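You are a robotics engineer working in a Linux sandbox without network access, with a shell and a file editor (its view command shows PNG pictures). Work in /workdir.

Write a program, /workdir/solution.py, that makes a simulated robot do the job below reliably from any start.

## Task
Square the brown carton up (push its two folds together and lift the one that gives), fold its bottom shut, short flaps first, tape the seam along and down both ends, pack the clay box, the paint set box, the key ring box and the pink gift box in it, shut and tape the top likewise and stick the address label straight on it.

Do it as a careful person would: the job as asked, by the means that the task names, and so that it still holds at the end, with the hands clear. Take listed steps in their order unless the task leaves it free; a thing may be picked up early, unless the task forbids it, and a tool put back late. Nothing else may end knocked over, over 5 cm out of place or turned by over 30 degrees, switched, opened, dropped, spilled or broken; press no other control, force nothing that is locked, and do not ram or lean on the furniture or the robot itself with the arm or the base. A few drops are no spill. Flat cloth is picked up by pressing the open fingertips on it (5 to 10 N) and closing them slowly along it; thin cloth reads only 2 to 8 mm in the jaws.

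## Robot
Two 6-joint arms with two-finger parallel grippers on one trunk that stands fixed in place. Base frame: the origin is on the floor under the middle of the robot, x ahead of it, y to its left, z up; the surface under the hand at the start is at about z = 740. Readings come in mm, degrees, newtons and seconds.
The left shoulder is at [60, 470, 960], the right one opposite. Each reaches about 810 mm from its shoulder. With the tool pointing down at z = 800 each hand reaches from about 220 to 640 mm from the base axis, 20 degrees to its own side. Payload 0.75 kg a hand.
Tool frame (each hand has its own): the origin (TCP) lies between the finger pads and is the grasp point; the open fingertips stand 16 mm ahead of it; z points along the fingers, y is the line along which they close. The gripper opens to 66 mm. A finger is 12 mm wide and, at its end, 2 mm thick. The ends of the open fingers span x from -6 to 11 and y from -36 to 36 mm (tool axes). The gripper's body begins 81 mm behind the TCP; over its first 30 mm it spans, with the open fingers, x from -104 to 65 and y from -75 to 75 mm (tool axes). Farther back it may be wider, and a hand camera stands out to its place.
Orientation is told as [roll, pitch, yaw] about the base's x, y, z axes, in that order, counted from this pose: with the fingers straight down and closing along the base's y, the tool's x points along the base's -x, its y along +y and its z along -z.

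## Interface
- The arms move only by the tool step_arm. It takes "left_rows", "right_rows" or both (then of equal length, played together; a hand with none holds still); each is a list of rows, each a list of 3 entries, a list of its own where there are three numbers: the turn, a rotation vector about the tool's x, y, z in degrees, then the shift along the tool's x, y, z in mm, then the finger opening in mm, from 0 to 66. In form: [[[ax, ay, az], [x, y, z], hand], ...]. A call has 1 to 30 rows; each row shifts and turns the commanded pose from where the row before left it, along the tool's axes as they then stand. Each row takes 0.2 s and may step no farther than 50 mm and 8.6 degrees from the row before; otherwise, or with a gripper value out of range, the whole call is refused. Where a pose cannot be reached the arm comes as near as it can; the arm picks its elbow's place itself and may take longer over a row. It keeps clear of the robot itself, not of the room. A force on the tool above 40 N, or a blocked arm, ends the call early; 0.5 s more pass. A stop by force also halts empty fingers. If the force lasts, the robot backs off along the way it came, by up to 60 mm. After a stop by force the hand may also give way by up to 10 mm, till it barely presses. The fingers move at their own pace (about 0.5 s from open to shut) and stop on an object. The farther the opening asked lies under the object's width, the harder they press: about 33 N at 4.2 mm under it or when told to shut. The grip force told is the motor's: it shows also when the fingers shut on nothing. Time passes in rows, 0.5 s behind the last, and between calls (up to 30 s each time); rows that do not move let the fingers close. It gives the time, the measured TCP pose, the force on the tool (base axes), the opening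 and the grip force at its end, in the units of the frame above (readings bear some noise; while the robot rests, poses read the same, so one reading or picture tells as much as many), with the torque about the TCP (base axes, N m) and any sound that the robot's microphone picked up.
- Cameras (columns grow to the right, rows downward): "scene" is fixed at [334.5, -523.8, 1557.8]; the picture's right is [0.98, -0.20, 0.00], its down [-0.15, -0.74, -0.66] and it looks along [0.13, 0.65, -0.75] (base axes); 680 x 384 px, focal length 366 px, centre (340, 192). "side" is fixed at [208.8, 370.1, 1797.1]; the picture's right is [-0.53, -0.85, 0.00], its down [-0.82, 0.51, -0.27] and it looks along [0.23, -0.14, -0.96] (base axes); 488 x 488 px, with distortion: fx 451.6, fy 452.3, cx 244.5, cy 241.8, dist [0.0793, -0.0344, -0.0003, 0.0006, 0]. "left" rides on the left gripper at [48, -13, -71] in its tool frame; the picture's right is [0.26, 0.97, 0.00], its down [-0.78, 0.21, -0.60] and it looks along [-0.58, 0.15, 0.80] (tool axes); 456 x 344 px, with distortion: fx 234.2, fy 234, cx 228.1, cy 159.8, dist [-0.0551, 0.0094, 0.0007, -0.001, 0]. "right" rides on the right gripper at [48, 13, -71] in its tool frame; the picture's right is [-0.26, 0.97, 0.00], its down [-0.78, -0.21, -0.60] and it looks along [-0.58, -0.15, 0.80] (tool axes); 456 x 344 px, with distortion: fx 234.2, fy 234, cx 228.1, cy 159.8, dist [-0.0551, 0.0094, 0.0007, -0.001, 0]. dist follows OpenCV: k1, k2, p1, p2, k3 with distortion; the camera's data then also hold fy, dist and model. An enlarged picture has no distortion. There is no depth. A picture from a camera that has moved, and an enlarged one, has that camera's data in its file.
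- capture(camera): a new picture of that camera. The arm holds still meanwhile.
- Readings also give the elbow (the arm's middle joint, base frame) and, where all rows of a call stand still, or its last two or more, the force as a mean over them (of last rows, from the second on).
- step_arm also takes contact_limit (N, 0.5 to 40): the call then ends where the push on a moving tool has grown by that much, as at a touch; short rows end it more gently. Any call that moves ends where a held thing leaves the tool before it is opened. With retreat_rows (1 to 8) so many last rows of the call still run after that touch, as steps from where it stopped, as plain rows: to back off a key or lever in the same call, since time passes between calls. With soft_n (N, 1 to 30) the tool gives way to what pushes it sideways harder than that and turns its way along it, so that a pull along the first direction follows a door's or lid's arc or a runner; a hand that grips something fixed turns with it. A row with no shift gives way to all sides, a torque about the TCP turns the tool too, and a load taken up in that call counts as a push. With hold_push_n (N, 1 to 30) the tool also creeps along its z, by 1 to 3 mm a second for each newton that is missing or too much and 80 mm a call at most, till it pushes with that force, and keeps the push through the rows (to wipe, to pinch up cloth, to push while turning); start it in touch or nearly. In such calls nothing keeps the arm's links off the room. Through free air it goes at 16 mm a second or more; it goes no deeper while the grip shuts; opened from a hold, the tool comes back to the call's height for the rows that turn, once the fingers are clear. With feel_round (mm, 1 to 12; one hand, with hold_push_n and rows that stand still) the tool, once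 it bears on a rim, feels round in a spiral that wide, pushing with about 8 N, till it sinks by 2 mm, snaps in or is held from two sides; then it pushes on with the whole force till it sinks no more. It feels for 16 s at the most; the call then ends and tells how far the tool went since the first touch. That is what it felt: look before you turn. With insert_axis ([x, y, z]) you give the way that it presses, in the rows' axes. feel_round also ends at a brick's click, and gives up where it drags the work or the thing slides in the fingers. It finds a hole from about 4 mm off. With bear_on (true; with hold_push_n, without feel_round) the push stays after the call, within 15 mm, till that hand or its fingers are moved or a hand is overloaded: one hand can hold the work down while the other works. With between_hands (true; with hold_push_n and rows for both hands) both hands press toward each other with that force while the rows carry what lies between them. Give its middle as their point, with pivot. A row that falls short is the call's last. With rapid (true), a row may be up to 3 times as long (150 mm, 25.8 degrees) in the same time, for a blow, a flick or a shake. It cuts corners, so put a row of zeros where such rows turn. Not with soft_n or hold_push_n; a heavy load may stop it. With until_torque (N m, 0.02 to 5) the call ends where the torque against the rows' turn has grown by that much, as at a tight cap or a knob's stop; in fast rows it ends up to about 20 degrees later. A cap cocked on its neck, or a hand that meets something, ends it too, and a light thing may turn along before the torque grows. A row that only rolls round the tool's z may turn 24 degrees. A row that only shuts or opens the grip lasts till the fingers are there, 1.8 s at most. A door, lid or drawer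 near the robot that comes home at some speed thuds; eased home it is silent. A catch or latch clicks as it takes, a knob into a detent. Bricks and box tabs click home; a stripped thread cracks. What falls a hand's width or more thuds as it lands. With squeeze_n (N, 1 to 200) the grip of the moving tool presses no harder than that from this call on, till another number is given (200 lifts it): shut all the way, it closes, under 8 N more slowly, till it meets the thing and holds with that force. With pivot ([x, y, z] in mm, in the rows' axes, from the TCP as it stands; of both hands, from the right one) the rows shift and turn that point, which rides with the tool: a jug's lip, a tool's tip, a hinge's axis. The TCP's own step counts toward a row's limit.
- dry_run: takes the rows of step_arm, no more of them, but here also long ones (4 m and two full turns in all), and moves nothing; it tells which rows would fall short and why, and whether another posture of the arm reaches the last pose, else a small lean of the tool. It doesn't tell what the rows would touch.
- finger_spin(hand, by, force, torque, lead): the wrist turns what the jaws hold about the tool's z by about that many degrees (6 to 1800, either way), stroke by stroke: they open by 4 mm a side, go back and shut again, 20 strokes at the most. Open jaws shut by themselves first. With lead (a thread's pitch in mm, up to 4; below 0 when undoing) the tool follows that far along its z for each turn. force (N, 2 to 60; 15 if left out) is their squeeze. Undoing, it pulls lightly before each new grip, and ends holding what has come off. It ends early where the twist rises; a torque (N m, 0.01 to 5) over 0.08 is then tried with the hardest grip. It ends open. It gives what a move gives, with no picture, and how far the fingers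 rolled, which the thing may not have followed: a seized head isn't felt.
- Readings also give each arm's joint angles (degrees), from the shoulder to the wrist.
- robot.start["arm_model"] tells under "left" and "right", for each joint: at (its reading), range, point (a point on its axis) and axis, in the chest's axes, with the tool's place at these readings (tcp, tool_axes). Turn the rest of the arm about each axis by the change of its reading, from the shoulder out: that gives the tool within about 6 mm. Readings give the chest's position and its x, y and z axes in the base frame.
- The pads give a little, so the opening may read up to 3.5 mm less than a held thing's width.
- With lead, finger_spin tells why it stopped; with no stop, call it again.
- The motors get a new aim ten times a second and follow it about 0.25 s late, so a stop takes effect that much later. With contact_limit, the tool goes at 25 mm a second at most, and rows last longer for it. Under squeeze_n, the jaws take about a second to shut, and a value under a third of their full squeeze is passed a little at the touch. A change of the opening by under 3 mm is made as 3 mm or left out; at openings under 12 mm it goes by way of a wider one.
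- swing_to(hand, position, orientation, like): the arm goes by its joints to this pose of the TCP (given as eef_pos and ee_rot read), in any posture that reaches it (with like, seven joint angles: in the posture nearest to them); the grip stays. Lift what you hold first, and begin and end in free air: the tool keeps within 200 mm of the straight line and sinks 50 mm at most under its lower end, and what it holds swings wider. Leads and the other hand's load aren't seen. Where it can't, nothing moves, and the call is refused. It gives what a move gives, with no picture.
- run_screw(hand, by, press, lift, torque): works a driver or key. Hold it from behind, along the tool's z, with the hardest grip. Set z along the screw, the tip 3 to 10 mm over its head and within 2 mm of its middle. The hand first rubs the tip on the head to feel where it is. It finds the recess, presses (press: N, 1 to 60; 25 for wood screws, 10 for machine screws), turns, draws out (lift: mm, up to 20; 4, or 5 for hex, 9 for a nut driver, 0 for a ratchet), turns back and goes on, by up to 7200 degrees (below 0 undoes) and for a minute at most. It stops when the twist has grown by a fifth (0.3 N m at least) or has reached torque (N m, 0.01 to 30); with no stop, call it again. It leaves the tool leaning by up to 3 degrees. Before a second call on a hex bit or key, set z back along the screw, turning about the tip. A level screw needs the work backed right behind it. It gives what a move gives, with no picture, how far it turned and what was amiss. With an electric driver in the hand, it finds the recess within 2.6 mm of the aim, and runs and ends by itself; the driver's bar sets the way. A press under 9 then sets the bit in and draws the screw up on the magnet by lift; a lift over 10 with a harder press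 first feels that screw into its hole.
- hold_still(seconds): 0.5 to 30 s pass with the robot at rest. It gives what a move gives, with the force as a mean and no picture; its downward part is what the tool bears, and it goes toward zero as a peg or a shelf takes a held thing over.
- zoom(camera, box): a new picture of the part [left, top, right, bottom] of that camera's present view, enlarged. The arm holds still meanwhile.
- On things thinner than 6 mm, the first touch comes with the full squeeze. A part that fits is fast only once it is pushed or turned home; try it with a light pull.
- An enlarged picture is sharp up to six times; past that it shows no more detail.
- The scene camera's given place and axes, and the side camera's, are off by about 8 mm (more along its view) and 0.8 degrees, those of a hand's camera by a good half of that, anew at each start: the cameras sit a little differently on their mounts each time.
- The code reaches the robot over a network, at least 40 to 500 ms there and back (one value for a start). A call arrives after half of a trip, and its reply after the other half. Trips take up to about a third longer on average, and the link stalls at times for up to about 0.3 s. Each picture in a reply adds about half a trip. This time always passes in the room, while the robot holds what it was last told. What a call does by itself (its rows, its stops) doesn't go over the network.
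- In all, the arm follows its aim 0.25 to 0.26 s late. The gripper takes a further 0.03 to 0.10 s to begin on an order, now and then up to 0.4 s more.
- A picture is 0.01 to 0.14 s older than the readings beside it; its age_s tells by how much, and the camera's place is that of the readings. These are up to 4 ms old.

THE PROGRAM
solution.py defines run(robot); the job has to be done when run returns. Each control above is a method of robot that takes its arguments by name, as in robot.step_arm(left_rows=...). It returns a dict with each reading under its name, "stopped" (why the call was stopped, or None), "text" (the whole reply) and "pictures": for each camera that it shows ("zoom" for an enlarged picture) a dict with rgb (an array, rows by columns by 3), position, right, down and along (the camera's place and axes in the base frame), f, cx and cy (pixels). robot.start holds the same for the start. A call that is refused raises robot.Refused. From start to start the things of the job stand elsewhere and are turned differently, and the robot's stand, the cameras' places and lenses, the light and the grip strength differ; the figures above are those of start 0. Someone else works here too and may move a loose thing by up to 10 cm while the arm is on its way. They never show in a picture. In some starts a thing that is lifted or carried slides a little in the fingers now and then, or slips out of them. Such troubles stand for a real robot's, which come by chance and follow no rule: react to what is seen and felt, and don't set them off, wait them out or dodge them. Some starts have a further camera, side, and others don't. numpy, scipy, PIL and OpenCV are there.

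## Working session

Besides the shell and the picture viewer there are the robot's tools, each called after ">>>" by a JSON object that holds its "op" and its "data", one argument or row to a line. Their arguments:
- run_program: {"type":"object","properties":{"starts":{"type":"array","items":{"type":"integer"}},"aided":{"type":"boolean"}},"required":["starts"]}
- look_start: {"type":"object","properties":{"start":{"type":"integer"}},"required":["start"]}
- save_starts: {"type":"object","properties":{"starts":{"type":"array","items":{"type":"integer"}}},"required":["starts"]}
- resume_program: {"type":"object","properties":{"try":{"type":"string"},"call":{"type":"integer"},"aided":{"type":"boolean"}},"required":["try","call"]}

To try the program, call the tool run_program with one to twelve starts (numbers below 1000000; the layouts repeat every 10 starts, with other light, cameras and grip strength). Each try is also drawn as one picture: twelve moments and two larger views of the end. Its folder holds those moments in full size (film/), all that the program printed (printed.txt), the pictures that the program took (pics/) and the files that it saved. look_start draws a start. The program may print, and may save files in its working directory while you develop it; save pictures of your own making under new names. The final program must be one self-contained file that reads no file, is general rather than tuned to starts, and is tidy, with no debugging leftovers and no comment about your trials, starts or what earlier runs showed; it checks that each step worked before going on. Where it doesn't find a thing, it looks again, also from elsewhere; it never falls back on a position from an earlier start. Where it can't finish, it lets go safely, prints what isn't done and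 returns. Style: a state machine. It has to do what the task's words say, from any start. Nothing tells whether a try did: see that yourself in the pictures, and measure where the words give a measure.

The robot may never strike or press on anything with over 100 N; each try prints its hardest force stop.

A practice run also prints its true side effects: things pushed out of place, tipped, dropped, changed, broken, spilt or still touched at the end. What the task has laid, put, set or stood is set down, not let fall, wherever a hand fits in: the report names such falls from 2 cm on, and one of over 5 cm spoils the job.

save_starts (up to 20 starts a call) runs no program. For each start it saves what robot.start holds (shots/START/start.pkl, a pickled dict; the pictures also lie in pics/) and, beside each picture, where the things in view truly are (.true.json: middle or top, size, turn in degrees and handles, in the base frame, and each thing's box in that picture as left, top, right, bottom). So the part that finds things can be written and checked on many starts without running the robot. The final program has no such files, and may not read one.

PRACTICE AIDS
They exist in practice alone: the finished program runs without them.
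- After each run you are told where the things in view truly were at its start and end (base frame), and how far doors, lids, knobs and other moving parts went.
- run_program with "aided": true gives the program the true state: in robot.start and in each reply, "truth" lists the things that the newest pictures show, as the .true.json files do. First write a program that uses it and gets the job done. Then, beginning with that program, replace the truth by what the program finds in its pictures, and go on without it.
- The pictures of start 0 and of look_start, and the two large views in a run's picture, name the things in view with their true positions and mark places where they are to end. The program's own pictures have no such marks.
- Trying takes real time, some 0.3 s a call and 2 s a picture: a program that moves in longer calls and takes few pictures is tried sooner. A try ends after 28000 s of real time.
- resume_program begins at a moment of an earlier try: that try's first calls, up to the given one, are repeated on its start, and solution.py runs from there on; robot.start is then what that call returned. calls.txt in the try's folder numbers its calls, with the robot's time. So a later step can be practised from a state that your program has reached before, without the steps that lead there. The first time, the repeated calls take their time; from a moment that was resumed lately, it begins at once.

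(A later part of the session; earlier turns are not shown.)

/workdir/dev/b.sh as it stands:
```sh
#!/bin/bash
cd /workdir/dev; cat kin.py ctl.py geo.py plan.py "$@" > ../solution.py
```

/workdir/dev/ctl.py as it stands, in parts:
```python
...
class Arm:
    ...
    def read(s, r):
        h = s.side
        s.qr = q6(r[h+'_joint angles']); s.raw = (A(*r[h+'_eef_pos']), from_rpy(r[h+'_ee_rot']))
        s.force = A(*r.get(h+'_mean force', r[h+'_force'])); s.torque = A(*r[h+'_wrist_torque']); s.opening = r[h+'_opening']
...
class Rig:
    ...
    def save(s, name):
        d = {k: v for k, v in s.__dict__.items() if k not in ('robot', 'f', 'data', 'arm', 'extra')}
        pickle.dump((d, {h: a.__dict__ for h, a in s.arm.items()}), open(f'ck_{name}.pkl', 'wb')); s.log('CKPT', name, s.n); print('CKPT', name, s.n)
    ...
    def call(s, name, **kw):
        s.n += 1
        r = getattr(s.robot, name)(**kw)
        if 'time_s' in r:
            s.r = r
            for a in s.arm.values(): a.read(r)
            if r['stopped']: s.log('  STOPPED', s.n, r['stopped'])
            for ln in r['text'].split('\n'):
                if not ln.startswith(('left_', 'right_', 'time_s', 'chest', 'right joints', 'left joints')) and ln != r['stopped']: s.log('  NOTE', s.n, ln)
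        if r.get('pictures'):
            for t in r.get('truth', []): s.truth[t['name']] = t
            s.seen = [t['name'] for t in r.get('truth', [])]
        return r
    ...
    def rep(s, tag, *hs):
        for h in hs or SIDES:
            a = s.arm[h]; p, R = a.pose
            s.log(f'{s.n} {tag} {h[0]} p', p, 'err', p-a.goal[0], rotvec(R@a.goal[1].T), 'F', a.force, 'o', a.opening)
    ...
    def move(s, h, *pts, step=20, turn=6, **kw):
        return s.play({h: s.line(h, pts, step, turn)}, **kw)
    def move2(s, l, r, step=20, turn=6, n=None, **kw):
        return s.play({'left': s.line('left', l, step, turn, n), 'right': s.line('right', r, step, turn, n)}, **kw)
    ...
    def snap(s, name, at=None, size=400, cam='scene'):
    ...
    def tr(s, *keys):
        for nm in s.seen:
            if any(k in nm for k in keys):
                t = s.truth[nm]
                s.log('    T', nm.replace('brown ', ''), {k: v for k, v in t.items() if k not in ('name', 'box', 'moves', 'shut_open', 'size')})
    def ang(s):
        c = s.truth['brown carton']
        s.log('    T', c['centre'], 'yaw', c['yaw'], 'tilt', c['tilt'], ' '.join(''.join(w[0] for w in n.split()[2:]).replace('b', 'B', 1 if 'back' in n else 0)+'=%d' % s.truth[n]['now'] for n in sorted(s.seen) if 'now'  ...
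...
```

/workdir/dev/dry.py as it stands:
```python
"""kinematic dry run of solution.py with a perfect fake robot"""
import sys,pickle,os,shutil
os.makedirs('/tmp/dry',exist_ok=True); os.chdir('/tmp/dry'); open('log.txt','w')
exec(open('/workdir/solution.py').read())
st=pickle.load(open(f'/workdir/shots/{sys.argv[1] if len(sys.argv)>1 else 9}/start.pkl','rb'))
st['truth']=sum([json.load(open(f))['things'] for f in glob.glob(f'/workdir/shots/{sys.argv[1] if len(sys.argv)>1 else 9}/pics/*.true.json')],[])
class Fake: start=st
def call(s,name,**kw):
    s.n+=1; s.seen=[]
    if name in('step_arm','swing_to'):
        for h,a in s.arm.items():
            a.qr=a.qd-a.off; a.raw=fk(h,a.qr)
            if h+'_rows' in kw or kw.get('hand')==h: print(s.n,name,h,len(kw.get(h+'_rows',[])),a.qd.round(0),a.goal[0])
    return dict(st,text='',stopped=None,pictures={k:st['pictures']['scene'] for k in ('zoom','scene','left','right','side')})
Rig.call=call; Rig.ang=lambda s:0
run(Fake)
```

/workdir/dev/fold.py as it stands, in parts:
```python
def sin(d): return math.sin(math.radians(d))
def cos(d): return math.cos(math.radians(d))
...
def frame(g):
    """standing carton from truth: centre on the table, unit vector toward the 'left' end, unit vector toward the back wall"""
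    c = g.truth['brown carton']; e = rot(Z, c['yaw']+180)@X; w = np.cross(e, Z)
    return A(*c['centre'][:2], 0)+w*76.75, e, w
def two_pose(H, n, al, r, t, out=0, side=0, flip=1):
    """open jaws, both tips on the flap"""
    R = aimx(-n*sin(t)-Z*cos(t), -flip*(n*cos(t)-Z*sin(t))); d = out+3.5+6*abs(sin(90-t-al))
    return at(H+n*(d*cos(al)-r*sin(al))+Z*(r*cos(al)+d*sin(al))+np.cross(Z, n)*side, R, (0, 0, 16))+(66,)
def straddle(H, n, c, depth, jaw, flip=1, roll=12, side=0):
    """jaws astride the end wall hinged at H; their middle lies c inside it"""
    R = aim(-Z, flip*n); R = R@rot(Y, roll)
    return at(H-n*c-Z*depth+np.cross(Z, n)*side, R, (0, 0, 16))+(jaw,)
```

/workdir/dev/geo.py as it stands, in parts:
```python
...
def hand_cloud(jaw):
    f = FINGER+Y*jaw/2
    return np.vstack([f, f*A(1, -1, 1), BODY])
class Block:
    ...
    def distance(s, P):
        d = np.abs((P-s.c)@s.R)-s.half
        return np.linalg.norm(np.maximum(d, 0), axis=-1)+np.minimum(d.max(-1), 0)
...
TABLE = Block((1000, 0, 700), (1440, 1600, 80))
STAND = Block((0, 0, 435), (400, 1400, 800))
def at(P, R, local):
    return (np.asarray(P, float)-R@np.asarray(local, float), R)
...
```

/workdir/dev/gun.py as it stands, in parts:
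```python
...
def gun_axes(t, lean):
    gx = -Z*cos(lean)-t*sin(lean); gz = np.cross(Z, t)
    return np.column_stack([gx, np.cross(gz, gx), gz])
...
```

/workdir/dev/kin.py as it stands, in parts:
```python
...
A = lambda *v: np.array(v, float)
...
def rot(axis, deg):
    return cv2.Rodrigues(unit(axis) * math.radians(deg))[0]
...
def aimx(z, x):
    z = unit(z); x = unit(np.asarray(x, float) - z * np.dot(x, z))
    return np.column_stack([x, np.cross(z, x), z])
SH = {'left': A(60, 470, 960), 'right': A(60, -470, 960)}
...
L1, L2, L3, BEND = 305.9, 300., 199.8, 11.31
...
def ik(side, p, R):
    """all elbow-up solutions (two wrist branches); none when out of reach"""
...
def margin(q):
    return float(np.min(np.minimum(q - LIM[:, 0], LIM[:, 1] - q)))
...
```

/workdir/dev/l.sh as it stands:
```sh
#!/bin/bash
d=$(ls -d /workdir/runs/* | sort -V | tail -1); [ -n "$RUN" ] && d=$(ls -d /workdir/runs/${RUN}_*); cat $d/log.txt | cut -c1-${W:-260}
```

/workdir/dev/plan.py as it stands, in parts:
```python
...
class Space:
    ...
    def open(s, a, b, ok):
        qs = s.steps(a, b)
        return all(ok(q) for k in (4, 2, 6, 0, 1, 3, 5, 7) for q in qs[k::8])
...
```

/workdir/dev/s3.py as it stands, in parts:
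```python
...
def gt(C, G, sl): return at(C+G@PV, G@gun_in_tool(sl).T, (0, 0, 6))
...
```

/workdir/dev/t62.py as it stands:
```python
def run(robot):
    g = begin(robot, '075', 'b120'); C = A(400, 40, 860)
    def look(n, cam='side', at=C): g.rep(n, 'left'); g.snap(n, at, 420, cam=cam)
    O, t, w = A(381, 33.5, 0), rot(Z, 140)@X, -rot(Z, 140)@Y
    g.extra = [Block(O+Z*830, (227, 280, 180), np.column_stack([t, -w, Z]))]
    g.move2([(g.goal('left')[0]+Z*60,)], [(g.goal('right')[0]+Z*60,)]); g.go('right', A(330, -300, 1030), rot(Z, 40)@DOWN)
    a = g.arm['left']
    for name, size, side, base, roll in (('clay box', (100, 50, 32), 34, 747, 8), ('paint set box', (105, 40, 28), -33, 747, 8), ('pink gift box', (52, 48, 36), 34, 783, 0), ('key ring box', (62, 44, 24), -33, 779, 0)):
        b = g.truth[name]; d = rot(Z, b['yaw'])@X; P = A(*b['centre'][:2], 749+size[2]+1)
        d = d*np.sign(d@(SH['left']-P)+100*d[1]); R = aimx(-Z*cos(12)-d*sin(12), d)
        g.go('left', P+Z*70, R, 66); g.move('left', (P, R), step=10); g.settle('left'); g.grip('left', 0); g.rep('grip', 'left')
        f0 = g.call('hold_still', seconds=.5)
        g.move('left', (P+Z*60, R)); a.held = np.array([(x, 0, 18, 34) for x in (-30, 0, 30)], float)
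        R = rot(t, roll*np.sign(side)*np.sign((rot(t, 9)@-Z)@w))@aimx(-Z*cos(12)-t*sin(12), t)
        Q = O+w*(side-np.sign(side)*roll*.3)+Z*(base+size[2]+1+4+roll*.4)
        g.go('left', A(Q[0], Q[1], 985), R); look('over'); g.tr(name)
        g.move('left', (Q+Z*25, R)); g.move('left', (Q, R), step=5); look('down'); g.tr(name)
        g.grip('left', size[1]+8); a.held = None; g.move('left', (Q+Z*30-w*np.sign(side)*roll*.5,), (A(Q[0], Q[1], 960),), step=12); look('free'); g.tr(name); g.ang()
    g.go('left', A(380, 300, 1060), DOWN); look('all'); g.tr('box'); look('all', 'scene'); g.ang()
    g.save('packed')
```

>>> {"op": "resume_program", "data": {
  "try": "runs/075_start9",
  "call": 326,
  "aided": true
}}

```text
start 9: the program ran to its end; ended at 614 s after 61 calls; force stops 1, the hardest at 46 N; side effects: key ring box was let fall 4 cm into its place; picture: runs/076_start9/film.png
truly, at the start (base frame, mm): brown carton middle [430.0, 100.0, 742.0], turned -90.0 degrees; clay box middle [344.0, 476.0, 765.0], turned 67.0 degrees; brown carton inside top [385.0, 100.0, 818.0], turned -90.0 degrees; paint set box middle [415.0, 441.0, 763.0], turned 60.0 degrees; key ring box middle [487.0, 406.0, 761.0], turned 70.0 degrees; pink gift box middle [559.0, 371.0, 767.0], turned 57.0 degrees; address label middle [469.0, -250.0, 815.0], turned -90.0 degrees; brown carton back bottom flap middle [341.0, -50.0, 751.0], turned to 0.0 degrees (shut 90.0, open 0.0); brown carton back wall middle [430.0, -50.0, 751.0], turned to 178.0 degrees (shut 90.0, open 0.0); brown carton front bottom flap middle [341.0, 100.0, 742.0], turned to 0.0 degrees (shut 90.0, open 0.0); brown carton left bottom flap middle [345.0, 135.0, 748.0], turned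 to 0.0 degrees (shut 90.0, open 0.0); order ware board middle [449.0, 419.0, 744.0], turned 64.0 degrees; brown carton left wall middle [430.0, 135.0, 748.0], turned to 2.0 degrees (shut 90.0, open 0.0); door lever middle [89.0, 671.0, 1021.0], turned to -0.0 degrees (shut 0.0, open 40.0); brown carton back top flap middle [519.0, -50.0, 751.0], turned to 0.0 degrees (shut 90.0, open 0.0); brown carton front top flap middle [519.0, 100.0, 742.0], turned to 0.0 degrees (shut 90.0, open 0.0)
truly, at the end (base frame, mm): brown carton middle [329.0, -28.0, 792.0], turned 140.0 degrees; clay box middle [397.0, 59.0, 763.0], turned -40.0 degrees; brown carton inside top [379.0, 30.0, 748.0], turned 140.0 degrees; paint set box middle [380.0, 484.0, 763.0], turned 66.0 degrees; key ring box middle [364.0, 9.0, 757.0], turned 140.0 degrees; pink gift box middle [399.0, 60.0, 797.0], turned -40.0 degrees; address label middle [469.0, -250.0, 815.0], turned -90.0 degrees; brown carton back top flap middle [443.0, 116.0, 867.0], turned to -51.9 degrees (shut 90.0, open 0.0); brown carton right top flap middle [291.0, 105.0, 877.0], turned to -0.0 degrees (shut 90.0, open 0.0); brown carton front top flap middle [308.0, -53.0, 863.0], turned to -58.4 degrees (shut 90.0, open 0.0); label feeder middle [495.0, -250.0, 777.0], turned -90.0 degrees; red tape gun middle [463.0, -412.0, 769.0], turned -9.0 degrees; brown carton left top flap middle [462.0, -40.0, 877.0], turned to 0.0 degrees (shut 90.0, open 0.0); brown carton right wall middle [291.0, 105.0, 792.0], turned to 87.4 degrees (shut 90.0, open 0.0); brown carton back wall middle [424.0, 93.0, 792.0], turned to 92.6 degrees (shut 90.0, open 0.0); order ware board middle [449.0, 419.0, 744.0], turned 64.0 degrees
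truly, parts that move: brown carton back bottom flap turns from 90 (shut) to 0 (open) degrees: 0 at the start, 0 to 90.4 on the way, 90.2 at the end; brown carton back wall turns from 90 (shut) to 0 (open) degrees: 178 at the start, 92.6 to 178 on the way, 92.6 at the end; brown carton front bottom flap turns from 90 (shut) to 0 (open) degrees: 0 at the start, 0 to 90.3 on the way, 90.2 at the end; brown carton left bottom flap turns from 90 (shut) to 0 (open) degrees: 0 at the start, 0 to 97.2 on the way, 89.9 at the end; brown carton left wall turns from 90 (shut) to 0 (open) degrees: 2 at the start, 2 to 87.4 on the way, 87.4 at the end; door lever turns from 0 (shut) to 40 (open) degrees: -0 at the start, -0 to -0 on the way, -0 at the end; brown carton back top flap turns from 90 (shut) to 0 (open) degrees: 0 at the start, -102.2 to 0.7 on the way, -51.9 at the end; brown carton front top flap turns from 90 (shut) to 0 (open) degrees: 0 at the start, -115.1 to 1.5 on the way, -58.4 at the end
CKPT packed 387
```

```bash
cd /workdir/dev; ./l.sh | grep -v '^  go' | cut -c1-150; python3 mos.py 5 300 's0*.jpg'
```

```text
331 grip l p [343.8 475.5 781.8] err [-0.2 -0.5 -0.2] [-0.1  0.2  0.1] F [-1.3  0.4  3.3] o 49.6
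334 over l p [398.4  55.2 983.4] err [-2.9 -2.5 -1.6] [ 0.7  0.2 -0.3] F [-7.5 11.1 -5.6] o 49.6
    T clay box {'centre': [397.0, 60.0, 969.0], 'yaw': -41.0, 'tilt': 9, 'foot_top_z': [949.0, 989.0]}
337 down l p [400.   56.  788.5] err [-1.3 -1.7  1.3] [ 0.1  0.1 -0.2] F [ 0.  -1.1  3.3] o 49.6
    T clay box {'centre': [400.0, 59.0, 774.0], 'yaw': -41.0, 'tilt': 8, 'foot_top_z': [754.0, 793.0]}
340 free l p [400.8  57.5 959.6] err [-0.5 -0.2 -0.4] [ 0.3  0.  -0.2] F [ 1.6 -2.6 -4.7] o 57.6
    T clay box {'centre': [401.0, 62.0, 763.0], 'yaw': -41.0, 'tilt': 0, 'foot_top_z': [747.0, 779.0]}
    T [333.0, -22.0, 792.0] yaw 138.0 tilt 90 Bbf=90 Btf=-52 Bw=92 ftf=-58 ltf=0 lw=87 rbf=90 rtf=0 rw=87
  STOPPED 343 stopped in row 8 (left hand): the force on the tool passed its limit at 46 N (the readings are from after the stop); the commanded pose 
  NOTE 343 stops so far: 1, the hardest at 46 N
  NOTE 344 stops so far: 1, the hardest at 46 N
344 grip l p [417.2 441.4 794.9] err [0.5 0.8 1.2] [-0.2 -0.2  0.5] F [-0.2  0.2  2.4] o 0.0
  NOTE 345 stops so far: 1, the hardest at 46 N
  NOTE 346 stops so far: 1, the hardest at 46 N
  NOTE 347 stops so far: 1, the hardest at 46 N
347 over l p [361.  11. 982.] err [-0.3  0.9 -3. ] [0.4 0.5 0.3] F [-3.5  4.2  0.7] o 0.0
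    T paint set box {'centre': [380.0, 484.0, 763.0], 'yaw': 66.0, 'tilt': 0, 'foot_top_z': [749.0, 777.0]}
  NOTE 349 stops so far: 1, the hardest at 46 N
  NOTE 350 stops so far: 1, the hardest at 46 N
350 down l p [361.1  11.3 781.7] err [-0.3  1.2 -1.5] [0.3 0.4 0.4] F [-1.   0.5  3.6] o 0.0
    T paint set box {'centre': [380.0, 484.0, 763.0], 'yaw': 66.0, 'tilt': 0, 'foot_top_z': [749.0, 777.0]}
  NOTE 352 stops so far: 1, the hardest at 46 N
  NOTE 353 stops so far: 1, the hardest at 46 N
353 free l p [363.3  11.7 957. ] err [ 1.9  1.6 -3. ] [0.2 0.8 0.2] F [ 2.  -1.8 -6.2] o 48.5
    T paint set box {'centre': [380.0, 484.0, 763.0], 'yaw': 66.0, 'tilt': 0, 'foot_top_z': [749.0, 777.0]}
    T [332.0, -24.0, 792.0] yaw 139.0 tilt 90 Bbf=90 Btf=-52 Bw=92 fbf=90 ftf=-58 ltf=0 lw=87 rtf=0 rw=87
  NOTE 355 stops so far: 1, the hardest at 46 N
  NOTE 356 stops so far: 1, the hardest at 46 N
  NOTE 357 stops so far: 1, the hardest at 46 N
  NOTE 358 stops so far: 1, the hardest at 46 N
  NOTE 359 stops so far: 1, the hardest at 46 N
  NOTE 360 stops so far: 1, the hardest at 46 N
360 grip l p [560.7 370.  787.9] err [ 1.7 -1.   1.9] [-0.3 -0.6  0. ] F [11.1 -2.9 -1.2] o 46.2
  NOTE 361 stops so far: 1, the hardest at 46 N
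  NOTE 362 stops so far: 1, the hardest at 46 N
  NOTE 363 stops so far: 1, the hardest at 46 N
363 over l p [402.3  58.  987.8] err [-0.5 -1.6  2.8] [-0.6 -0.1 -0.2] F [-6.3  6.9 -2.7] o 46.2
    T pink gift box {'centre': [398.0, 62.0, 969.0], 'yaw': -40.0, 'tilt': 1, 'foot_top_z': [950.0, 987.0]}
  NOTE 365 stops so far: 1, the hardest at 46 N
  NOTE 366 stops so far: 1, the hardest at 46 N
366 down l p [403.4  56.2 828.2] err [ 0.5 -3.3  4.2] [-0.6  0.   0. ] F [ 1.4 -1.2  3.4] o 46.2
    T pink gift box {'centre': [400.0, 60.0, 808.0], 'yaw': -40.0, 'tilt': 1, 'foot_top_z': [790.0, 827.0]}
  NOTE 368 stops so far: 1, the hardest at 46 N
  NOTE 369 stops so far: 1, the hardest at 46 N
369 free l p [401.9  56.8 960.1] err [-0.9 -2.7  0.1] [-0.4  0.2 -0.2] F [ 2.3 -2.4 -5. ] o 56.2
    T pink gift box {'centre': [399.0, 60.0, 797.0], 'yaw': -40.0, 'tilt': 0, 'foot_top_z': [779.0, 815.0]}
    T [332.0, -24.0, 792.0] yaw 139.0 tilt 90 Bbf=90 Btf=-52 Bw=92 ftf=-58 ltf=0 lw=87 rbf=89 rtf=0 rw=87
  NOTE 371 stops so far: 1, the hardest at 46 N
  NOTE 372 stops so far: 1, the hardest at 46 N
  NOTE 373 stops so far: 1, the hardest at 46 N
  NOTE 374 stops so far: 1, the hardest at 46 N
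374 grip l p [487.7 405.9 772.9] err [ 0.7 -0.1 -1.1] [-0.1  0.1  0.2] F [-2.6 -0.3  2.7] o 42.9
  NOTE 375 stops so far: 1, the hardest at 46 N
  NOTE 376 stops so far: 1, the hardest at 46 N
  NOTE 377 stops so far: 1, the hardest at 46 N
377 over l p [360.    7.  986.4] err [ 0.2 -1.3  1.4] [-0.4  0.4 -0.2] F [-0.4 -1.1  3.5] o 42.9
    T key ring box {'centre': [359.0, 9.0, 976.0], 'yaw': 140.0, 'tilt': 1, 'foot_top_z': [963.0, 988.0]}
  NOTE 379 stops so far: 1, the hardest at 46 N
  NOTE 380 stops so far: 1, the hardest at 46 N
380 down l p [364.2   8.  812.1] err [ 4.5 -0.3  4.1] [-0.4  0.3  0.4] F [-0.6  0.9  5.1] o 42.9
    T key ring box {'centre': [364.0, 9.0, 802.0], 'yaw': 140.0, 'tilt': 1, 'foot_top_z': [789.0, 814.0]}
  NOTE 382 stops so far: 1, the hardest at 46 N
  NOTE 383 stops so far: 1, the hardest at 46 N
383 free l p [359.8   5.8 959.1] err [-0.  -2.4 -0.9] [-0.1  0.6  0.1] F [ 1.9 -2.2 -4.8] o 51.9
    T key ring box {'centre': [364.0, 9.0, 757.0], 'yaw': 140.0, 'tilt': 3, 'foot_top_z': [744.0, 771.0]}
    T [329.0, -28.0, 792.0] yaw 140.0 tilt 90 Btf=-51 Bw=92 fbf=90 ftf=-58 lbf=89 ltf=0 lw=87 rtf=0 rw=87
  NOTE 385 stops so far: 1, the hardest at 46 N
385 all l p [ 380.1  296.8 1062. ] err [ 0.1 -3.2  2. ] [-0.4  0.1  0. ] F [ 8.3 -4.9  2.1] o 51.9
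    T clay box {'centre': [397.0, 59.0, 763.0], 'yaw': -40.0, 'tilt': 0, 'foot_top_z': [747.0, 779.0]}
    T paint set box {'centre': [380.0, 484.0, 763.0], 'yaw': 66.0, 'tilt': 0, 'foot_top_z': [749.0, 777.0]}
    T key ring box {'centre': [364.0, 9.0, 757.0], 'yaw': 140.0, 'tilt': 3, 'foot_top_z': [744.0, 771.0]}
    T pink gift box {'centre': [399.0, 60.0, 797.0], 'yaw': -40.0, 'tilt': 0, 'foot_top_z': [779.0, 815.0]}
386 all l p [ 380.1  296.8 1062. ] err [ 0.1 -3.2  2. ] [-0.4  0.1  0. ] F [ 8.3 -4.9  2.1] o 51.9
    T [329.0, -28.0, 792.0] yaw 140.0 tilt 90 Btf=-51 Bw=92 ftf=-58 ltf=0 rtf=0 rw=87
CKPT packed 387
/workdir/runs/076_start9 14 (900, 1500, 3)
```

View /workdir/pics/m.png

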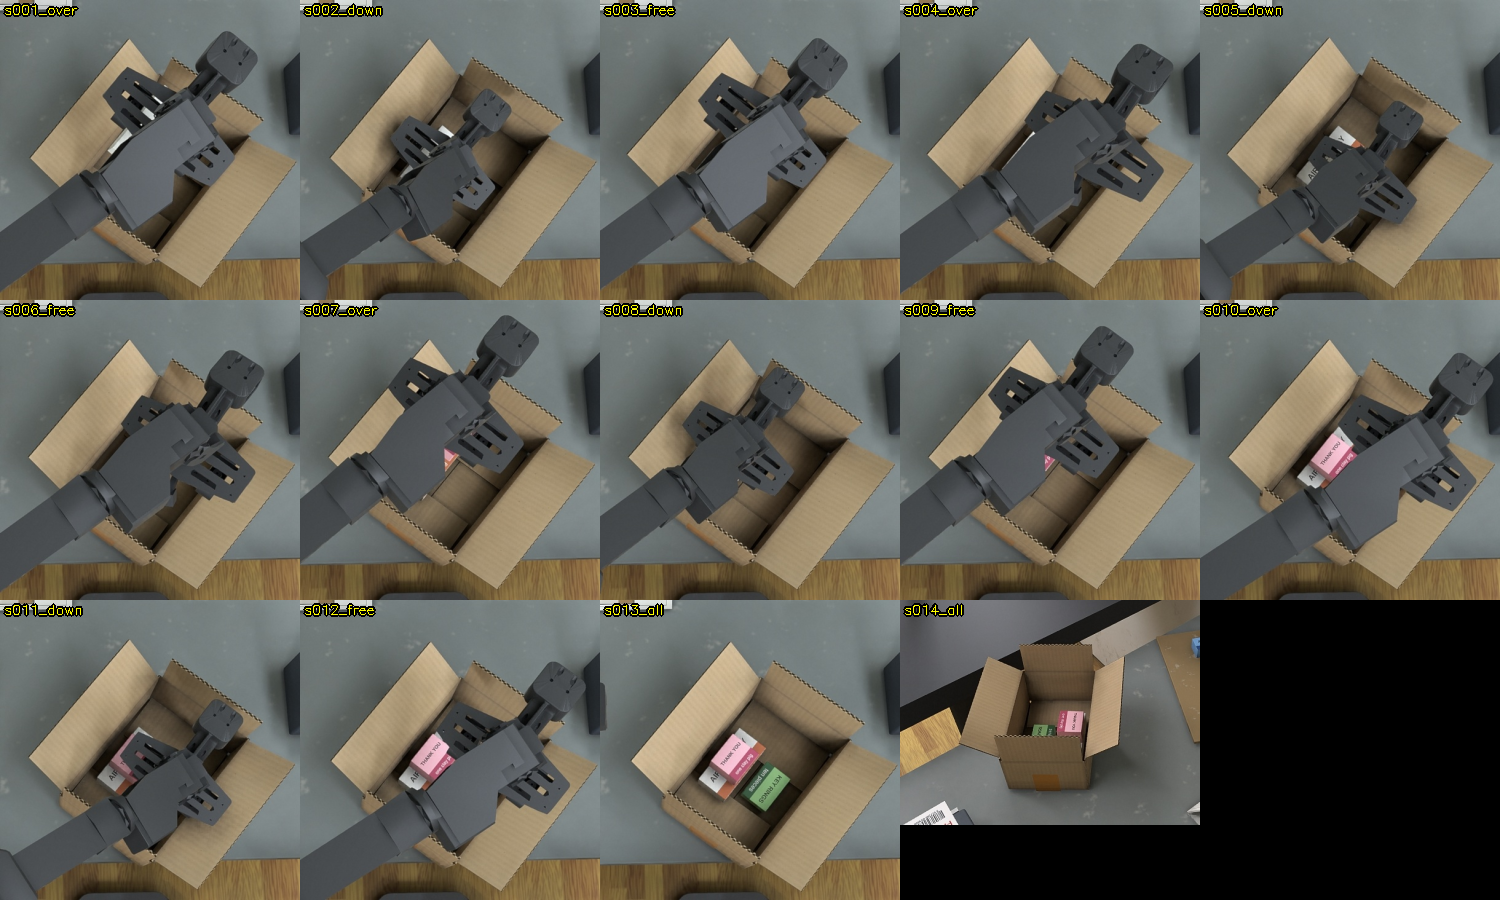

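```bash
cd /workdir/dev; sed -i "s/'chest', 'right joints'/'chest', 'stops so far', 'right joints'/" ctl.py; cat s3.py s4.py
```

```text
exec(open('kin.py').read()); exec(open('ctl.py').read()); exec(open('geo.py').read()); exec(open('plan.py').read()); exec(open('fold.py').read()); exec(open('gun.py').read())
PV = A(-192, 33.5, -17)
def gt(C, G, sl): return at(C+G@PV, G@gun_in_tool(sl).T, (0, 0, 6))
def path(l0, l1, m0, m1):
    return [(-140, -45, l0), (-125, -45, l0), (-125, -10, l0), (-140, 28, l0), (-125, 30, (l0+m0)/2), (-112, 30, m0), (-110, 12, m0), (-50, 12, m0*.75+m1*.25), (0, 12, (m0+m1)/2), (50, 12, m0*.25+m1*.75), (108, 30, m1), (125, 30, (m1+l1)/2), (140, 28, l1), (125, -10, l1), (125, -40, l1), (145, -40, l1)]
feeder = Block((495, -250, 778), (160, 130, 76))
def score(O, az, sl, l0=-50, l1=68, m0=0, m1=30, dx=0, show=False):
    t = rot(Z, az)@X; reach = q5 = clr = mg = wz = 1e3
    for top in (920.5, 848):
        for s, z, l in path(l0, l1, m0, m1):
            G = gun_axes(t, l); p, R = gt(O+t*s+Z*(top+z), G, sl); w = p-R[:, 2]*L3
            reach = min(reach, 605-np.linalg.norm(w-SH['right'])); qs = ik('right', p, R)
            if not qs: continue
            q = qs[0]; q5 = min(q5, abs(q[4])); mg = min(mg, margin(q))
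            c = clearance(p, R, 22, [TABLE, STAND, Block((495+dx, -250, 778), (160, 130, 76))]); clr = min(clr, c)
            if w[0] < 265: wz = min(wz, w[2]-901)
            if show: print(top, s, z, l, q, round(c), w)
    return reach, q5, clr, mg, wz
if __name__ == '__main__':
    for O in (A(420, -15, 0), A(420, -40, 0), A(455, -30, 0)):
        for sl in (50, 60, 70):
            for az in (138, 146, 154):
                print(O[:2], sl, az, A(*score(O, az, sl)))
exec(open('s3.py').read().split("if __name__")[0])
O=A(421,-40,0)
for sl in (70,56,45,35):
    print('slant',sl)
    t=rot(Z,141)@X
    for top in (920.5,848):
      for s,z,l in [(-125,-45,-60),(-125,-45,-45),(-125,-45,-30),(-125,-10,-30),(-112,30,0),(0,12,20),(108,30,40),(125,-45,45),(125,-45,60),(125,-45,70)]:
        G=gun_axes(t,l); p,R=gt(O+t*s+Z*(top+z),G,sl); w=p-R[:,2]*L3; qs=ik('right',p,R)
        print('  ',top,s,z,l,qs[0].round(0) if qs else None,'reach %.0f'%np.linalg.norm(w-SH['right']),'w',w.round(0),'clr %.0f'%clearance(p,R,22,[TABLE,STAND,feeder]))
    if sl==56: break
```

```bash
cd /workdir/dev; cat > s5.py <<'EOF'
exec(open('s3.py').read().split("if __name__")[0])
import itertools
GUN = np.array([(-110.5+55*cos(a), 58+55*sin(a), z) for a in range(0, 360, 30) for z in (-27, 27)]+[(x, y, z) for x in (-295, -175) for y in (22, 45) for z in (-17, 17)]+[(-60, 0, -29), (-175, 20, -29)])
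def poses(top, r0, r1, l0, l1):
    return [(-125, -50, l0, r0), (-140, -50, l0, r0), (-125, -10, l0, r0), (-135, 24, -25, 0), (-110, 12, 0, 0), (0, 12, 0, 0), (106, 12, 40, 0), (132, 26, 58, r1), (125, 0, l1, r1), (125, -36, l1, r1), (190, 30, 52, r1)]
def score(O, az, top, dx, sl=69, r0=0, r1=15, l0=-56, l1=74, show=False):
    t = rot(Z, az)@X; w_ = np.cross(t, Z); out = np.full(6, 1e3); fd = Block((483+dx, -250, 778), (144, 120, 76))
    sg = np.sign((rot(t, 12)@-w_)[2])
    for s, z, l, r in poses(top, r0, r1, l0, l1):
        G = rot(t, r*sg)@gun_axes(t, l); C = O+t*s+Z*(top+z); p, R = gt(C, G, sl); w = p-R[:, 2]*L3; qs = ik('right', p, R)
        if not qs: return -100, out
        q = qs[0]; P = np.vstack([hand_cloud(22)@R.T+p, GUN@G.T+C])
        v = A(590-np.linalg.norm(w-SH['right']), abs(q[4])-5, margin(q)*2, min(b.distance(P).min() for b in (TABLE, STAND)), fd.distance(P).min(), w[2]-901 if w[0] < 265 else 99)
        out = np.minimum(out, v)
        if show: print(s, z, l, q.round(0), v.round(0))
    return out.min(), out
for top in (920.5, 848):
  for dx in (-50, 0, 50):
    res = [(score(A(x, y, 0), az, top, dx, r1=0 if top > 900 else 20), x, y, az) for x in range(400, 541, 20) for y in range(-80, 41, 20) for az in range(125, 166, 8)]
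    res.sort(key=lambda r: -np.sort(np.minimum(r[0][1], 40))[:3]@A(1, .3, .1) if r[0][0] > -100 else 1e3)
    for r in res[:4]: print(top, dx, r[1:], r[0][1].round(0))
print(score(A(421, -41, 0), 141, 920.5, 0, r1=0, show=True))
EOF
python3 s5.py
```

```text
920.5 -50 (420, -80, 141) [45.  9. 40. 64. 67. 89.]
920.5 -50 (420, -60, 141) [44.  8. 40. 64. 67. 89.]
920.5 -50 (400, -80, 141) [62.  7. 49. 64. 52. 89.]
920.5 -50 (400, -60, 141) [43.  6. 48. 64. 52. 89.]
920.5 0 (420, -80, 141) [45.  9. 40. 64. 30. 89.]
920.5 0 (440, -80, 141) [25. 11. 31. 64. 46. 89.]
920.5 0 (420, -60, 141) [44.  8. 40. 64. 30. 89.]
920.5 0 (400, -80, 149) [13. 17. 24. 64. 30. 89.]
920.5 50 (440, -80, 141) [25. 11. 31. 64. 19. 89.]
920.5 50 (400, -80, 149) [13. 17. 24. 64. 13. 89.]
920.5 50 (440, -60, 141) [24. 10. 30. 64. 19. 89.]
920.5 50 (420, -80, 141) [45.  9. 40. 64. 13. 89.]
848 -50 (400, -80, 149) [12. 14.  9. 12. 48. 70.]
848 -50 (440, -80, 141) [17.  7. 16. 12. 69. 70.]
848 -50 (400, -60, 149) [10. 12.  8. 12. 48. 70.]
848 -50 (420, -80, 141) [17.  6. 25. 12. 49. 70.]
848 0 (440, -80, 141) [17.  7. 16. 12. 19. 70.]
848 0 (400, -40, 149) [ 8. 10.  6. 12. 22. 70.]
848 0 (400, -60, 149) [10. 12.  8. 12.  6. 70.]
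848 0 (400, -20, 149) [ 4.  8.  4. 12. 39. 70.]
848 50 (400, -20, 149) [ 4.  8.  4. 12. 14. 70.]
848 50 (400, -40, 149) [ 8. 10.  6. 12. -2. 70.]
848 50 (460, -80, 141) [ 4.  9.  4. 12. -8. 70.]
848 50 (460, -60, 141) [-4.  7.  3. 12. -8. 70.]
-125 -50 -56 [  7.  48.  66.  90.  60. -54.] [52. 55. 43. 89. 30. 99.]
-140 -50 -56 [  6.  51.  61.  89.  61. -51.] [41. 56. 39. 89. 40. 99.]
-125 -10 -56 [  7.  45.  64.  88.  60. -48.] [ 48.  55.  50. 129.  63.  99.]
-135 24 -25 [ 14.  25.  71.  70.  46. -54.] [ 64.  41.  89. 225. 153.  99.]
-110 12 0 [ 29.  11.  87.  57.  25. -62.] [111.  20. 117. 248. 173.  99.]
0 12 0 [ 44.   6.  94.  29.  12. -31.] [135.   7. 127. 248. 194.  99.]
106 12 40 [ 83.  20.  82. -79.  45.  49.] [ 95.  40.  99. 189. 285. 257.]
132 26 58 [ 91.  33.  69. -85.  57.  38.] [ 60.  52.  74. 172. 328. 215.]
125 0 74 [ 94.  43.  69. -95.  63.  37.] [ 58.  58.  53. 100. 318. 125.]
125 -36 74 [ 94.  47.  70. -97.  64.  42.] [ 61.  59.  47.  64. 300.  89.]
190 30 52 [ 95.  38.  55. -77.  61.  33.] [ 27.  56.  63. 162. 368. 240.]
(np.float64(7.466437611835239), array([27.2,  7.5, 38.7, 63.6, 30.3, 89. ]))
```

```bash
cd /workdir/dev; python3 - <<'EOF'
s=open('t62.py').read()
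s=s.replace('''        b = g.truth[name]; d = rot(Z, b['yaw'])@X; P = A(*b['centre'][:2], 749+size[2]+1)
        d = d*np.sign(d@(SH['left']-P)+100*d[1]); R = aimx(-Z*cos(12)-d*sin(12), d)
        g.go('left', P+Z*70, R, 66); g.move(''','''        for i in range(3):
            b = g.truth[name]; d = rot(Z, b['yaw'])@X; P = A(*b['centre'][:2], 749+size[2]+1)
            d = d*np.sign(d@(SH['left']-P)+100*d[1]); R = aimx(-Z*cos(12)-d*sin(12), d)
            g.go('left', P+Z*60, R, 66); g.snap('pre', cam='left'); g.tr(name)
            if np.linalg.norm(A(*g.truth[name]['centre'])-b['centre']) < 2: break
        g.move(''').replace("look('over'); g.tr(name)","pass").replace("look('down'); g.tr(name)","pass").replace("look('free'); g.tr(name); g.ang()","pass")
s+='''    c = g.truth['brown carton']
    if 'DRY' not in os.environ: t = rot(Z, c['yaw'])@X; w = np.cross(t, Z); O = A(*c['centre'][:2], 0)+w*76.75
    def P(s, c, depth, jaw, O=O, t=t, f=0):
        w = np.cross(t, Z); roll = 16 if s < 0 else 8
        R = aimx(-Z*cos(roll)-s*w*sin(roll), -w if s < 0 else -w)
        return at(O+s*t*(110-c)+Z*(839.5-depth), R, (0, 0, 16))+(jaw,)
    def go(*ws, **kw): g.move2([P(1, *x) for x in ws], [P(-1, *x) for x in ws], step=9, **kw)
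    g.go('left', *P(1, -52, -100, 66)); g.go('right', *P(-1, -52, -100, 66))
    go((-48, -55, 66), (-38, -55, 66)); look('at'); g.ang()
    go((-10, -48, 66), (6, -30, 66)); look('half'); g.ang()
    go((9, 0, 66), (9, 32, 66)); look('down'); g.ang()
    go(*[(4, 32, 0)]*4); look('shut'); g.ang(); g.rep('shut')
    O2, t2 = A(421, -41, 0), rot(Z, 141)@X
    go((4, 32, 0, O2, t2)); look('moved'); g.ang()
    go(*[(9, 32, 66, O2, t2)]*2, (9, -40, 66, O2, t2)); look('rest'); g.ang(); g.tr('box')
    g.save('shorts')
'''
open('t63.py','w').write(s)
EOF
./b.sh fold.py gun.py tt.py t63.py; DRY=1 python3 dry.py 9 2>&1 | tail -16 | cut -c1-100
```

```text
CKPT packed 375
376 step_arm left 8 [ 55.   7. 102.   8.  69. 102.] [258.3 139.3 955.3]
377 step_arm right 8 [41. 40. 51.  3. 73. -9.] [502.3 -74.  954.9]
378 step_arm left 8 [ 55.  12. 104.   9.  62. 101.] [269.1 130.3 910.3]
378 step_arm right 8 [42. 41. 58.  2. 65. -8.] [491.5 -65.  909.9]
380 step_arm left 7 [53. 21. 95.  9. 62. 99.] [302.8 102.1 885.3]
380 step_arm right 7 [47. 41. 63.  1. 60. -3.] [457.8 -36.7 884.9]
382 step_arm left 8 [53. 28. 98. 10. 53. 97.] [305.1 100.1 823.3]
382 step_arm right 8 [47. 45. 67.  1. 52. -3.] [455.5 -34.8 822.9]
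384 step_arm left 4 [53. 27. 99. 10. 52. 97.] [301.2 103.3 823.3]
384 step_arm right 4 [47. 45. 67.  1. 52. -4.] [459.4 -38.  822.9]
386 step_arm left 10 [ 55.  41.  73.   9.  63. 102.] [340.   27.4 823.3]
386 step_arm right 10 [ 38.  42.  74.   5.  49. -16.] [ 500.6 -111.1  822.9]
388 step_arm left 10 [ 55.  37.  66.   8.  74. 104.] [343.9  24.3 895.3]
388 step_arm right 10 [ 38.  36.  70.   4.  59. -14.] [ 496.7 -108.   894.9]
CKPT shorts 389
```

>>> {"op": "resume_program", "data": {
  "try": "runs/075_start9",
  "call": 326,
  "aided": true
}}

```text
start 9: the program ran to its end; ended at 630 s after 66 calls; force stops 1, the hardest at 45 N; side effects: key ring box was let fall 5 cm into its place; picture: runs/077_start9/film.png
truly, at the start (base frame, mm): brown carton middle [430.0, 100.0, 742.0], turned -90.0 degrees; clay box middle [344.0, 476.0, 765.0], turned 67.0 degrees; brown carton inside top [385.0, 100.0, 818.0], turned -90.0 degrees; paint set box middle [415.0, 441.0, 763.0], turned 60.0 degrees; key ring box middle [487.0, 406.0, 761.0], turned 70.0 degrees; pink gift box middle [559.0, 371.0, 767.0], turned 57.0 degrees; address label middle [469.0, -250.0, 815.0], turned -90.0 degrees; brown carton back bottom flap middle [341.0, -50.0, 751.0], turned to 0.0 degrees (shut 90.0, open 0.0); brown carton back wall middle [430.0, -50.0, 751.0], turned to 178.0 degrees (shut 90.0, open 0.0); brown carton front bottom flap middle [341.0, 100.0, 742.0], turned to 0.0 degrees (shut 90.0, open 0.0); brown carton left bottom flap middle [345.0, 135.0, 748.0], turned to 0.0 degrees (shut 90.0, open 0.0); order ware board middle [449.0, 419.0, 744.0], turned 64.0 degrees; brown carton left wall middle [430.0, 135.0, 748.0], turned to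 2.0 degrees (shut 90.0, open 0.0); door lever middle [89.0, 671.0, 1021.0], turned to -0.0 degrees (shut 0.0, open 40.0); brown carton back top flap middle [519.0, -50.0, 751.0], turned to 0.0 degrees (shut 90.0, open 0.0); brown carton front top flap middle [519.0, 100.0, 742.0], turned to 0.0 degrees (shut 90.0, open 0.0)
truly, at the end (base frame, mm): brown carton middle [375.0, -102.0, 792.0], turned 140.0 degrees; clay box middle [440.0, -14.0, 763.0], turned -39.0 degrees; brown carton inside top [424.0, -43.0, 748.0], turned 140.0 degrees; paint set box middle [379.0, 484.0, 763.0], turned 66.0 degrees; key ring box middle [407.0, -63.0, 756.0], turned 141.0 degrees; pink gift box middle [440.0, -11.0, 797.0], turned -40.0 degrees; address label middle [469.0, -250.0, 815.0], turned -90.0 degrees; brown carton left top flap middle [477.0, -89.0, 832.0], turned to 100.1 degrees (shut 90.0, open 0.0); brown carton right top flap middle [365.0, 8.0, 832.0], turned to 100.2 degrees (shut 90.0, open 0.0); brown carton left wall middle [507.0, -112.0, 792.0], turned to 87.4 degrees (shut 90.0, open 0.0); brown carton right wall middle [335.0, 31.0, 792.0], turned to 87.4 degrees (shut 90.0, open 0.0); brown carton front top flap middle [354.0, -127.0, 863.0], turned to -58.3 degrees (shut 90.0, open 0.0); brown carton left bottom flap middle [477.0, -89.0, 746.0], turned to 89.9 degrees (shut 90.0, open 0.0); brown carton back top flap middle [487.0, 44.0, 867.0], turned to -51.9 degrees (shut 90.0, open 0.0); brown carton right bottom flap middle [365.0, 8.0, 746.0], turned to 89.9 degrees (shut 90.0, open 0.0); brown carton back wall middle [468.0, 21.0, 792.0], turned to 92.6 degrees (shut 90.0, open 0.0)
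truly, parts that move: brown carton back bottom flap turns from 90 (shut) to 0 (open) degrees: 0 at the start, 0 to 90.3 on the way, 90.1 at the end; brown carton back wall turns from 90 (shut) to 0 (open) degrees: 178 at the start, 92.6 to 178 on the way, 92.6 at the end; brown carton front bottom flap turns from 90 (shut) to 0 (open) degrees: 0 at the start, 0 to 90.3 on the way, 90.2 at the end; brown carton left bottom flap turns from 90 (shut) to 0 (open) degrees: 0 at the start, 0 to 96.4 on the way, 89.9 at the end; brown carton left wall turns from 90 (shut) to 0 (open) degrees: 2 at the start, 2 to 87.4 on the way, 87.4 at the end; door lever turns from 0 (shut) to 40 (open) degrees: -0 at the start, -0 to -0 on the way, -0 at the end; brown carton back top flap turns from 90 (shut) to 0 (open) degrees: 0 at the start, -52.2 to 0 on the way, -51.9 at the end; brown carton front top flap turns from 90 (shut) to 0 (open) degrees: 0 at the start, -58.7 to 0 on the way, -58.3 at the end
CKPT packed 378
CKPT shorts 392
```

```bash
cd /workdir/dev; ./l.sh | grep -v '^  go' | cut -c1-150; python3 mos.py 5 300 's0*.jpg'
```

```text
    T clay box {'centre': [344.0, 476.0, 765.0], 'yaw': 67.0, 'tilt': 0, 'foot_top_z': [749.0, 781.0]}
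332 grip l p [344.  476.  781.1] err [-0.  -0.  -0.9] [-0.1  0.3  0.2] F [-0.6  0.   4.5] o 49.6
    T paint set box {'centre': [415.0, 441.0, 763.0], 'yaw': 60.0, 'tilt': 0, 'foot_top_z': [749.0, 777.0]}
  STOPPED 342 stopped in row 7 (left hand): the force on the tool passed its limit at 45 N (the readings are from after the stop); the commanded pose 
343 grip l p [416.3 441.9 794.6] err [-0.   1.2  0.6] [-0.   0.   0.3] F [-0.3  0.1  3.1] o 0.0
    T pink gift box {'centre': [559.0, 371.0, 767.0], 'yaw': 57.0, 'tilt': 0, 'foot_top_z': [749.0, 785.0]}
357 grip l p [558.1 370.9 786.4] err [-0.9 -0.1  0.4] [-0.   0.2  0.2] F [ 4.6 -1.1 -1.2] o 46.2
    T key ring box {'centre': [487.0, 406.0, 761.0], 'yaw': 70.0, 'tilt': 0, 'foot_top_z': [749.0, 773.0]}
368 grip l p [486.1 405.5 773.6] err [-0.9 -0.5 -0.4] [-0.   0.  -0.2] F [-2.8 -0.3  4.8] o 42.9
376 all l p [ 381.4  299.1 1059.6] err [ 1.4 -0.9 -0.4] [-0.2 -0.4 -0.2] F [ 8.1 -4.6  2.2] o 51.9
    T clay box {'centre': [396.0, 58.0, 763.0], 'yaw': -39.0, 'tilt': 0, 'foot_top_z': [747.0, 779.0]}
    T paint set box {'centre': [379.0, 484.0, 763.0], 'yaw': 66.0, 'tilt': 0, 'foot_top_z': [749.0, 777.0]}
    T key ring box {'centre': [363.0, 10.0, 756.0], 'yaw': 141.0, 'tilt': 0, 'foot_top_z': [744.0, 768.0]}
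    T pink gift box {'centre': [396.0, 60.0, 797.0], 'yaw': -40.0, 'tilt': 0, 'foot_top_z': [779.0, 815.0]}
377 all l p [ 381.4  299.1 1059.6] err [ 1.4 -0.9 -0.4] [-0.2 -0.4 -0.2] F [ 8.1 -4.6  2.2] o 51.9
    T [329.0, -29.0, 792.0] yaw 140.0 tilt 90 Btf=-51 Bw=92 ftf=-58 ltf=0 rtf=0 rw=87
CKPT packed 378
381 at l p [264.9 126.8 910.2] err [-1.4  0.1 -0.2] [ 0.1  0.5 -0.1] F [-5.6  8.2  0.3] o 65.7
    T [329.0, -29.0, 792.0] yaw 140.0 tilt 90 Btf=-51 Bw=92 ftf=-58 lbf=89 ltf=3 lw=87 rbf=89 rtf=6 rw=87
383 half l p [300.2  99.2 887.7] err [0.1 0.8 2.4] [-0.2  0.3  0.4] F [-4.5  8.3  4.1] o 65.5
    T [329.0, -29.0, 792.0] yaw 140.0 tilt 90 Btf=-51 Bw=92 ftf=-58 lbf=89 ltf=29 lw=87 rbf=89 rtf=52 rw=87
385 down l p [304.1  94.8 828.1] err [ 1.7 -1.6  4.7] [-0.7 -0.   0.3] F [ 1.  -0.9  6.9] o 65.9
    T [329.0, -29.0, 792.0] yaw 140.0 tilt 90 Bbf=90 Bw=92 fbf=90 lbf=89 ltf=127 lw=87 rbf=89 rtf=119 rw=87
387 shut l p [298.4  98.4 825.9] err [-0.1 -1.2  2.5] [-0.4  0.3  0.4] F [ 4.7 -6.1  0.4] o 6.3
    T [332.0, -33.0, 792.0] yaw 140.0 tilt 90 Bbf=90 Bw=92 fbf=90 lbf=89 ltf=172 lw=87 rbf=89 rtf=172 rw=87
388 shut l p [298.4  98.4 825.9] err [-0.1 -1.2  2.5] [-0.4  0.3  0.4] F [ 4.7 -6.1  0.4] o 6.3
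388 shut r p [462.5 -46.2 823.7] err [ 5.8 -4.5  0.8] [-0.3 -0.   0.2] F [-3.8 -6.2  4.1] o 6.8
389 moved l p [339.1  28.9 825.4] err [-0.9  1.4  2. ] [0.  0.5 0.2] F [-8.2 14.1  3.8] o 6.1
    T [374.0, -101.0, 792.0] yaw 140.0 tilt 90 Bbf=90 Bw=92 fbf=90 lbf=89 ltf=172 lw=87 rbf=89 rtf=172 rw=87
391 rest l p [342.   24.1 896.1] err [-1.9 -0.2  0.8] [-0.3  0.4 -0.1] F [ 1.5 -2.2 -6.1] o 65.9
    T [375.0, -102.0, 792.0] yaw 140.0 tilt 90 Btf=-51 Bw=92 ftf=-58 lbf=89 ltf=100 lw=87 rbf=89 rtf=100 rw=87
    T clay box {'centre': [440.0, -14.0, 763.0], 'yaw': -39.0, 'tilt': 0, 'foot_top_z': [747.0, 779.0]}
    T paint set box {'centre': [379.0, 484.0, 763.0], 'yaw': 66.0, 'tilt': 0, 'foot_top_z': [749.0, 777.0]}
    T key ring box {'centre': [407.0, -63.0, 756.0], 'yaw': 141.0, 'tilt': 0, 'foot_top_z': [744.0, 768.0]}
    T pink gift box {'centre': [440.0, -11.0, 797.0], 'yaw': -40.0, 'tilt': 0, 'foot_top_z': [779.0, 815.0]}
CKPT shorts 392
/workdir/runs/077_start9 12 (900, 1500, 3)
```

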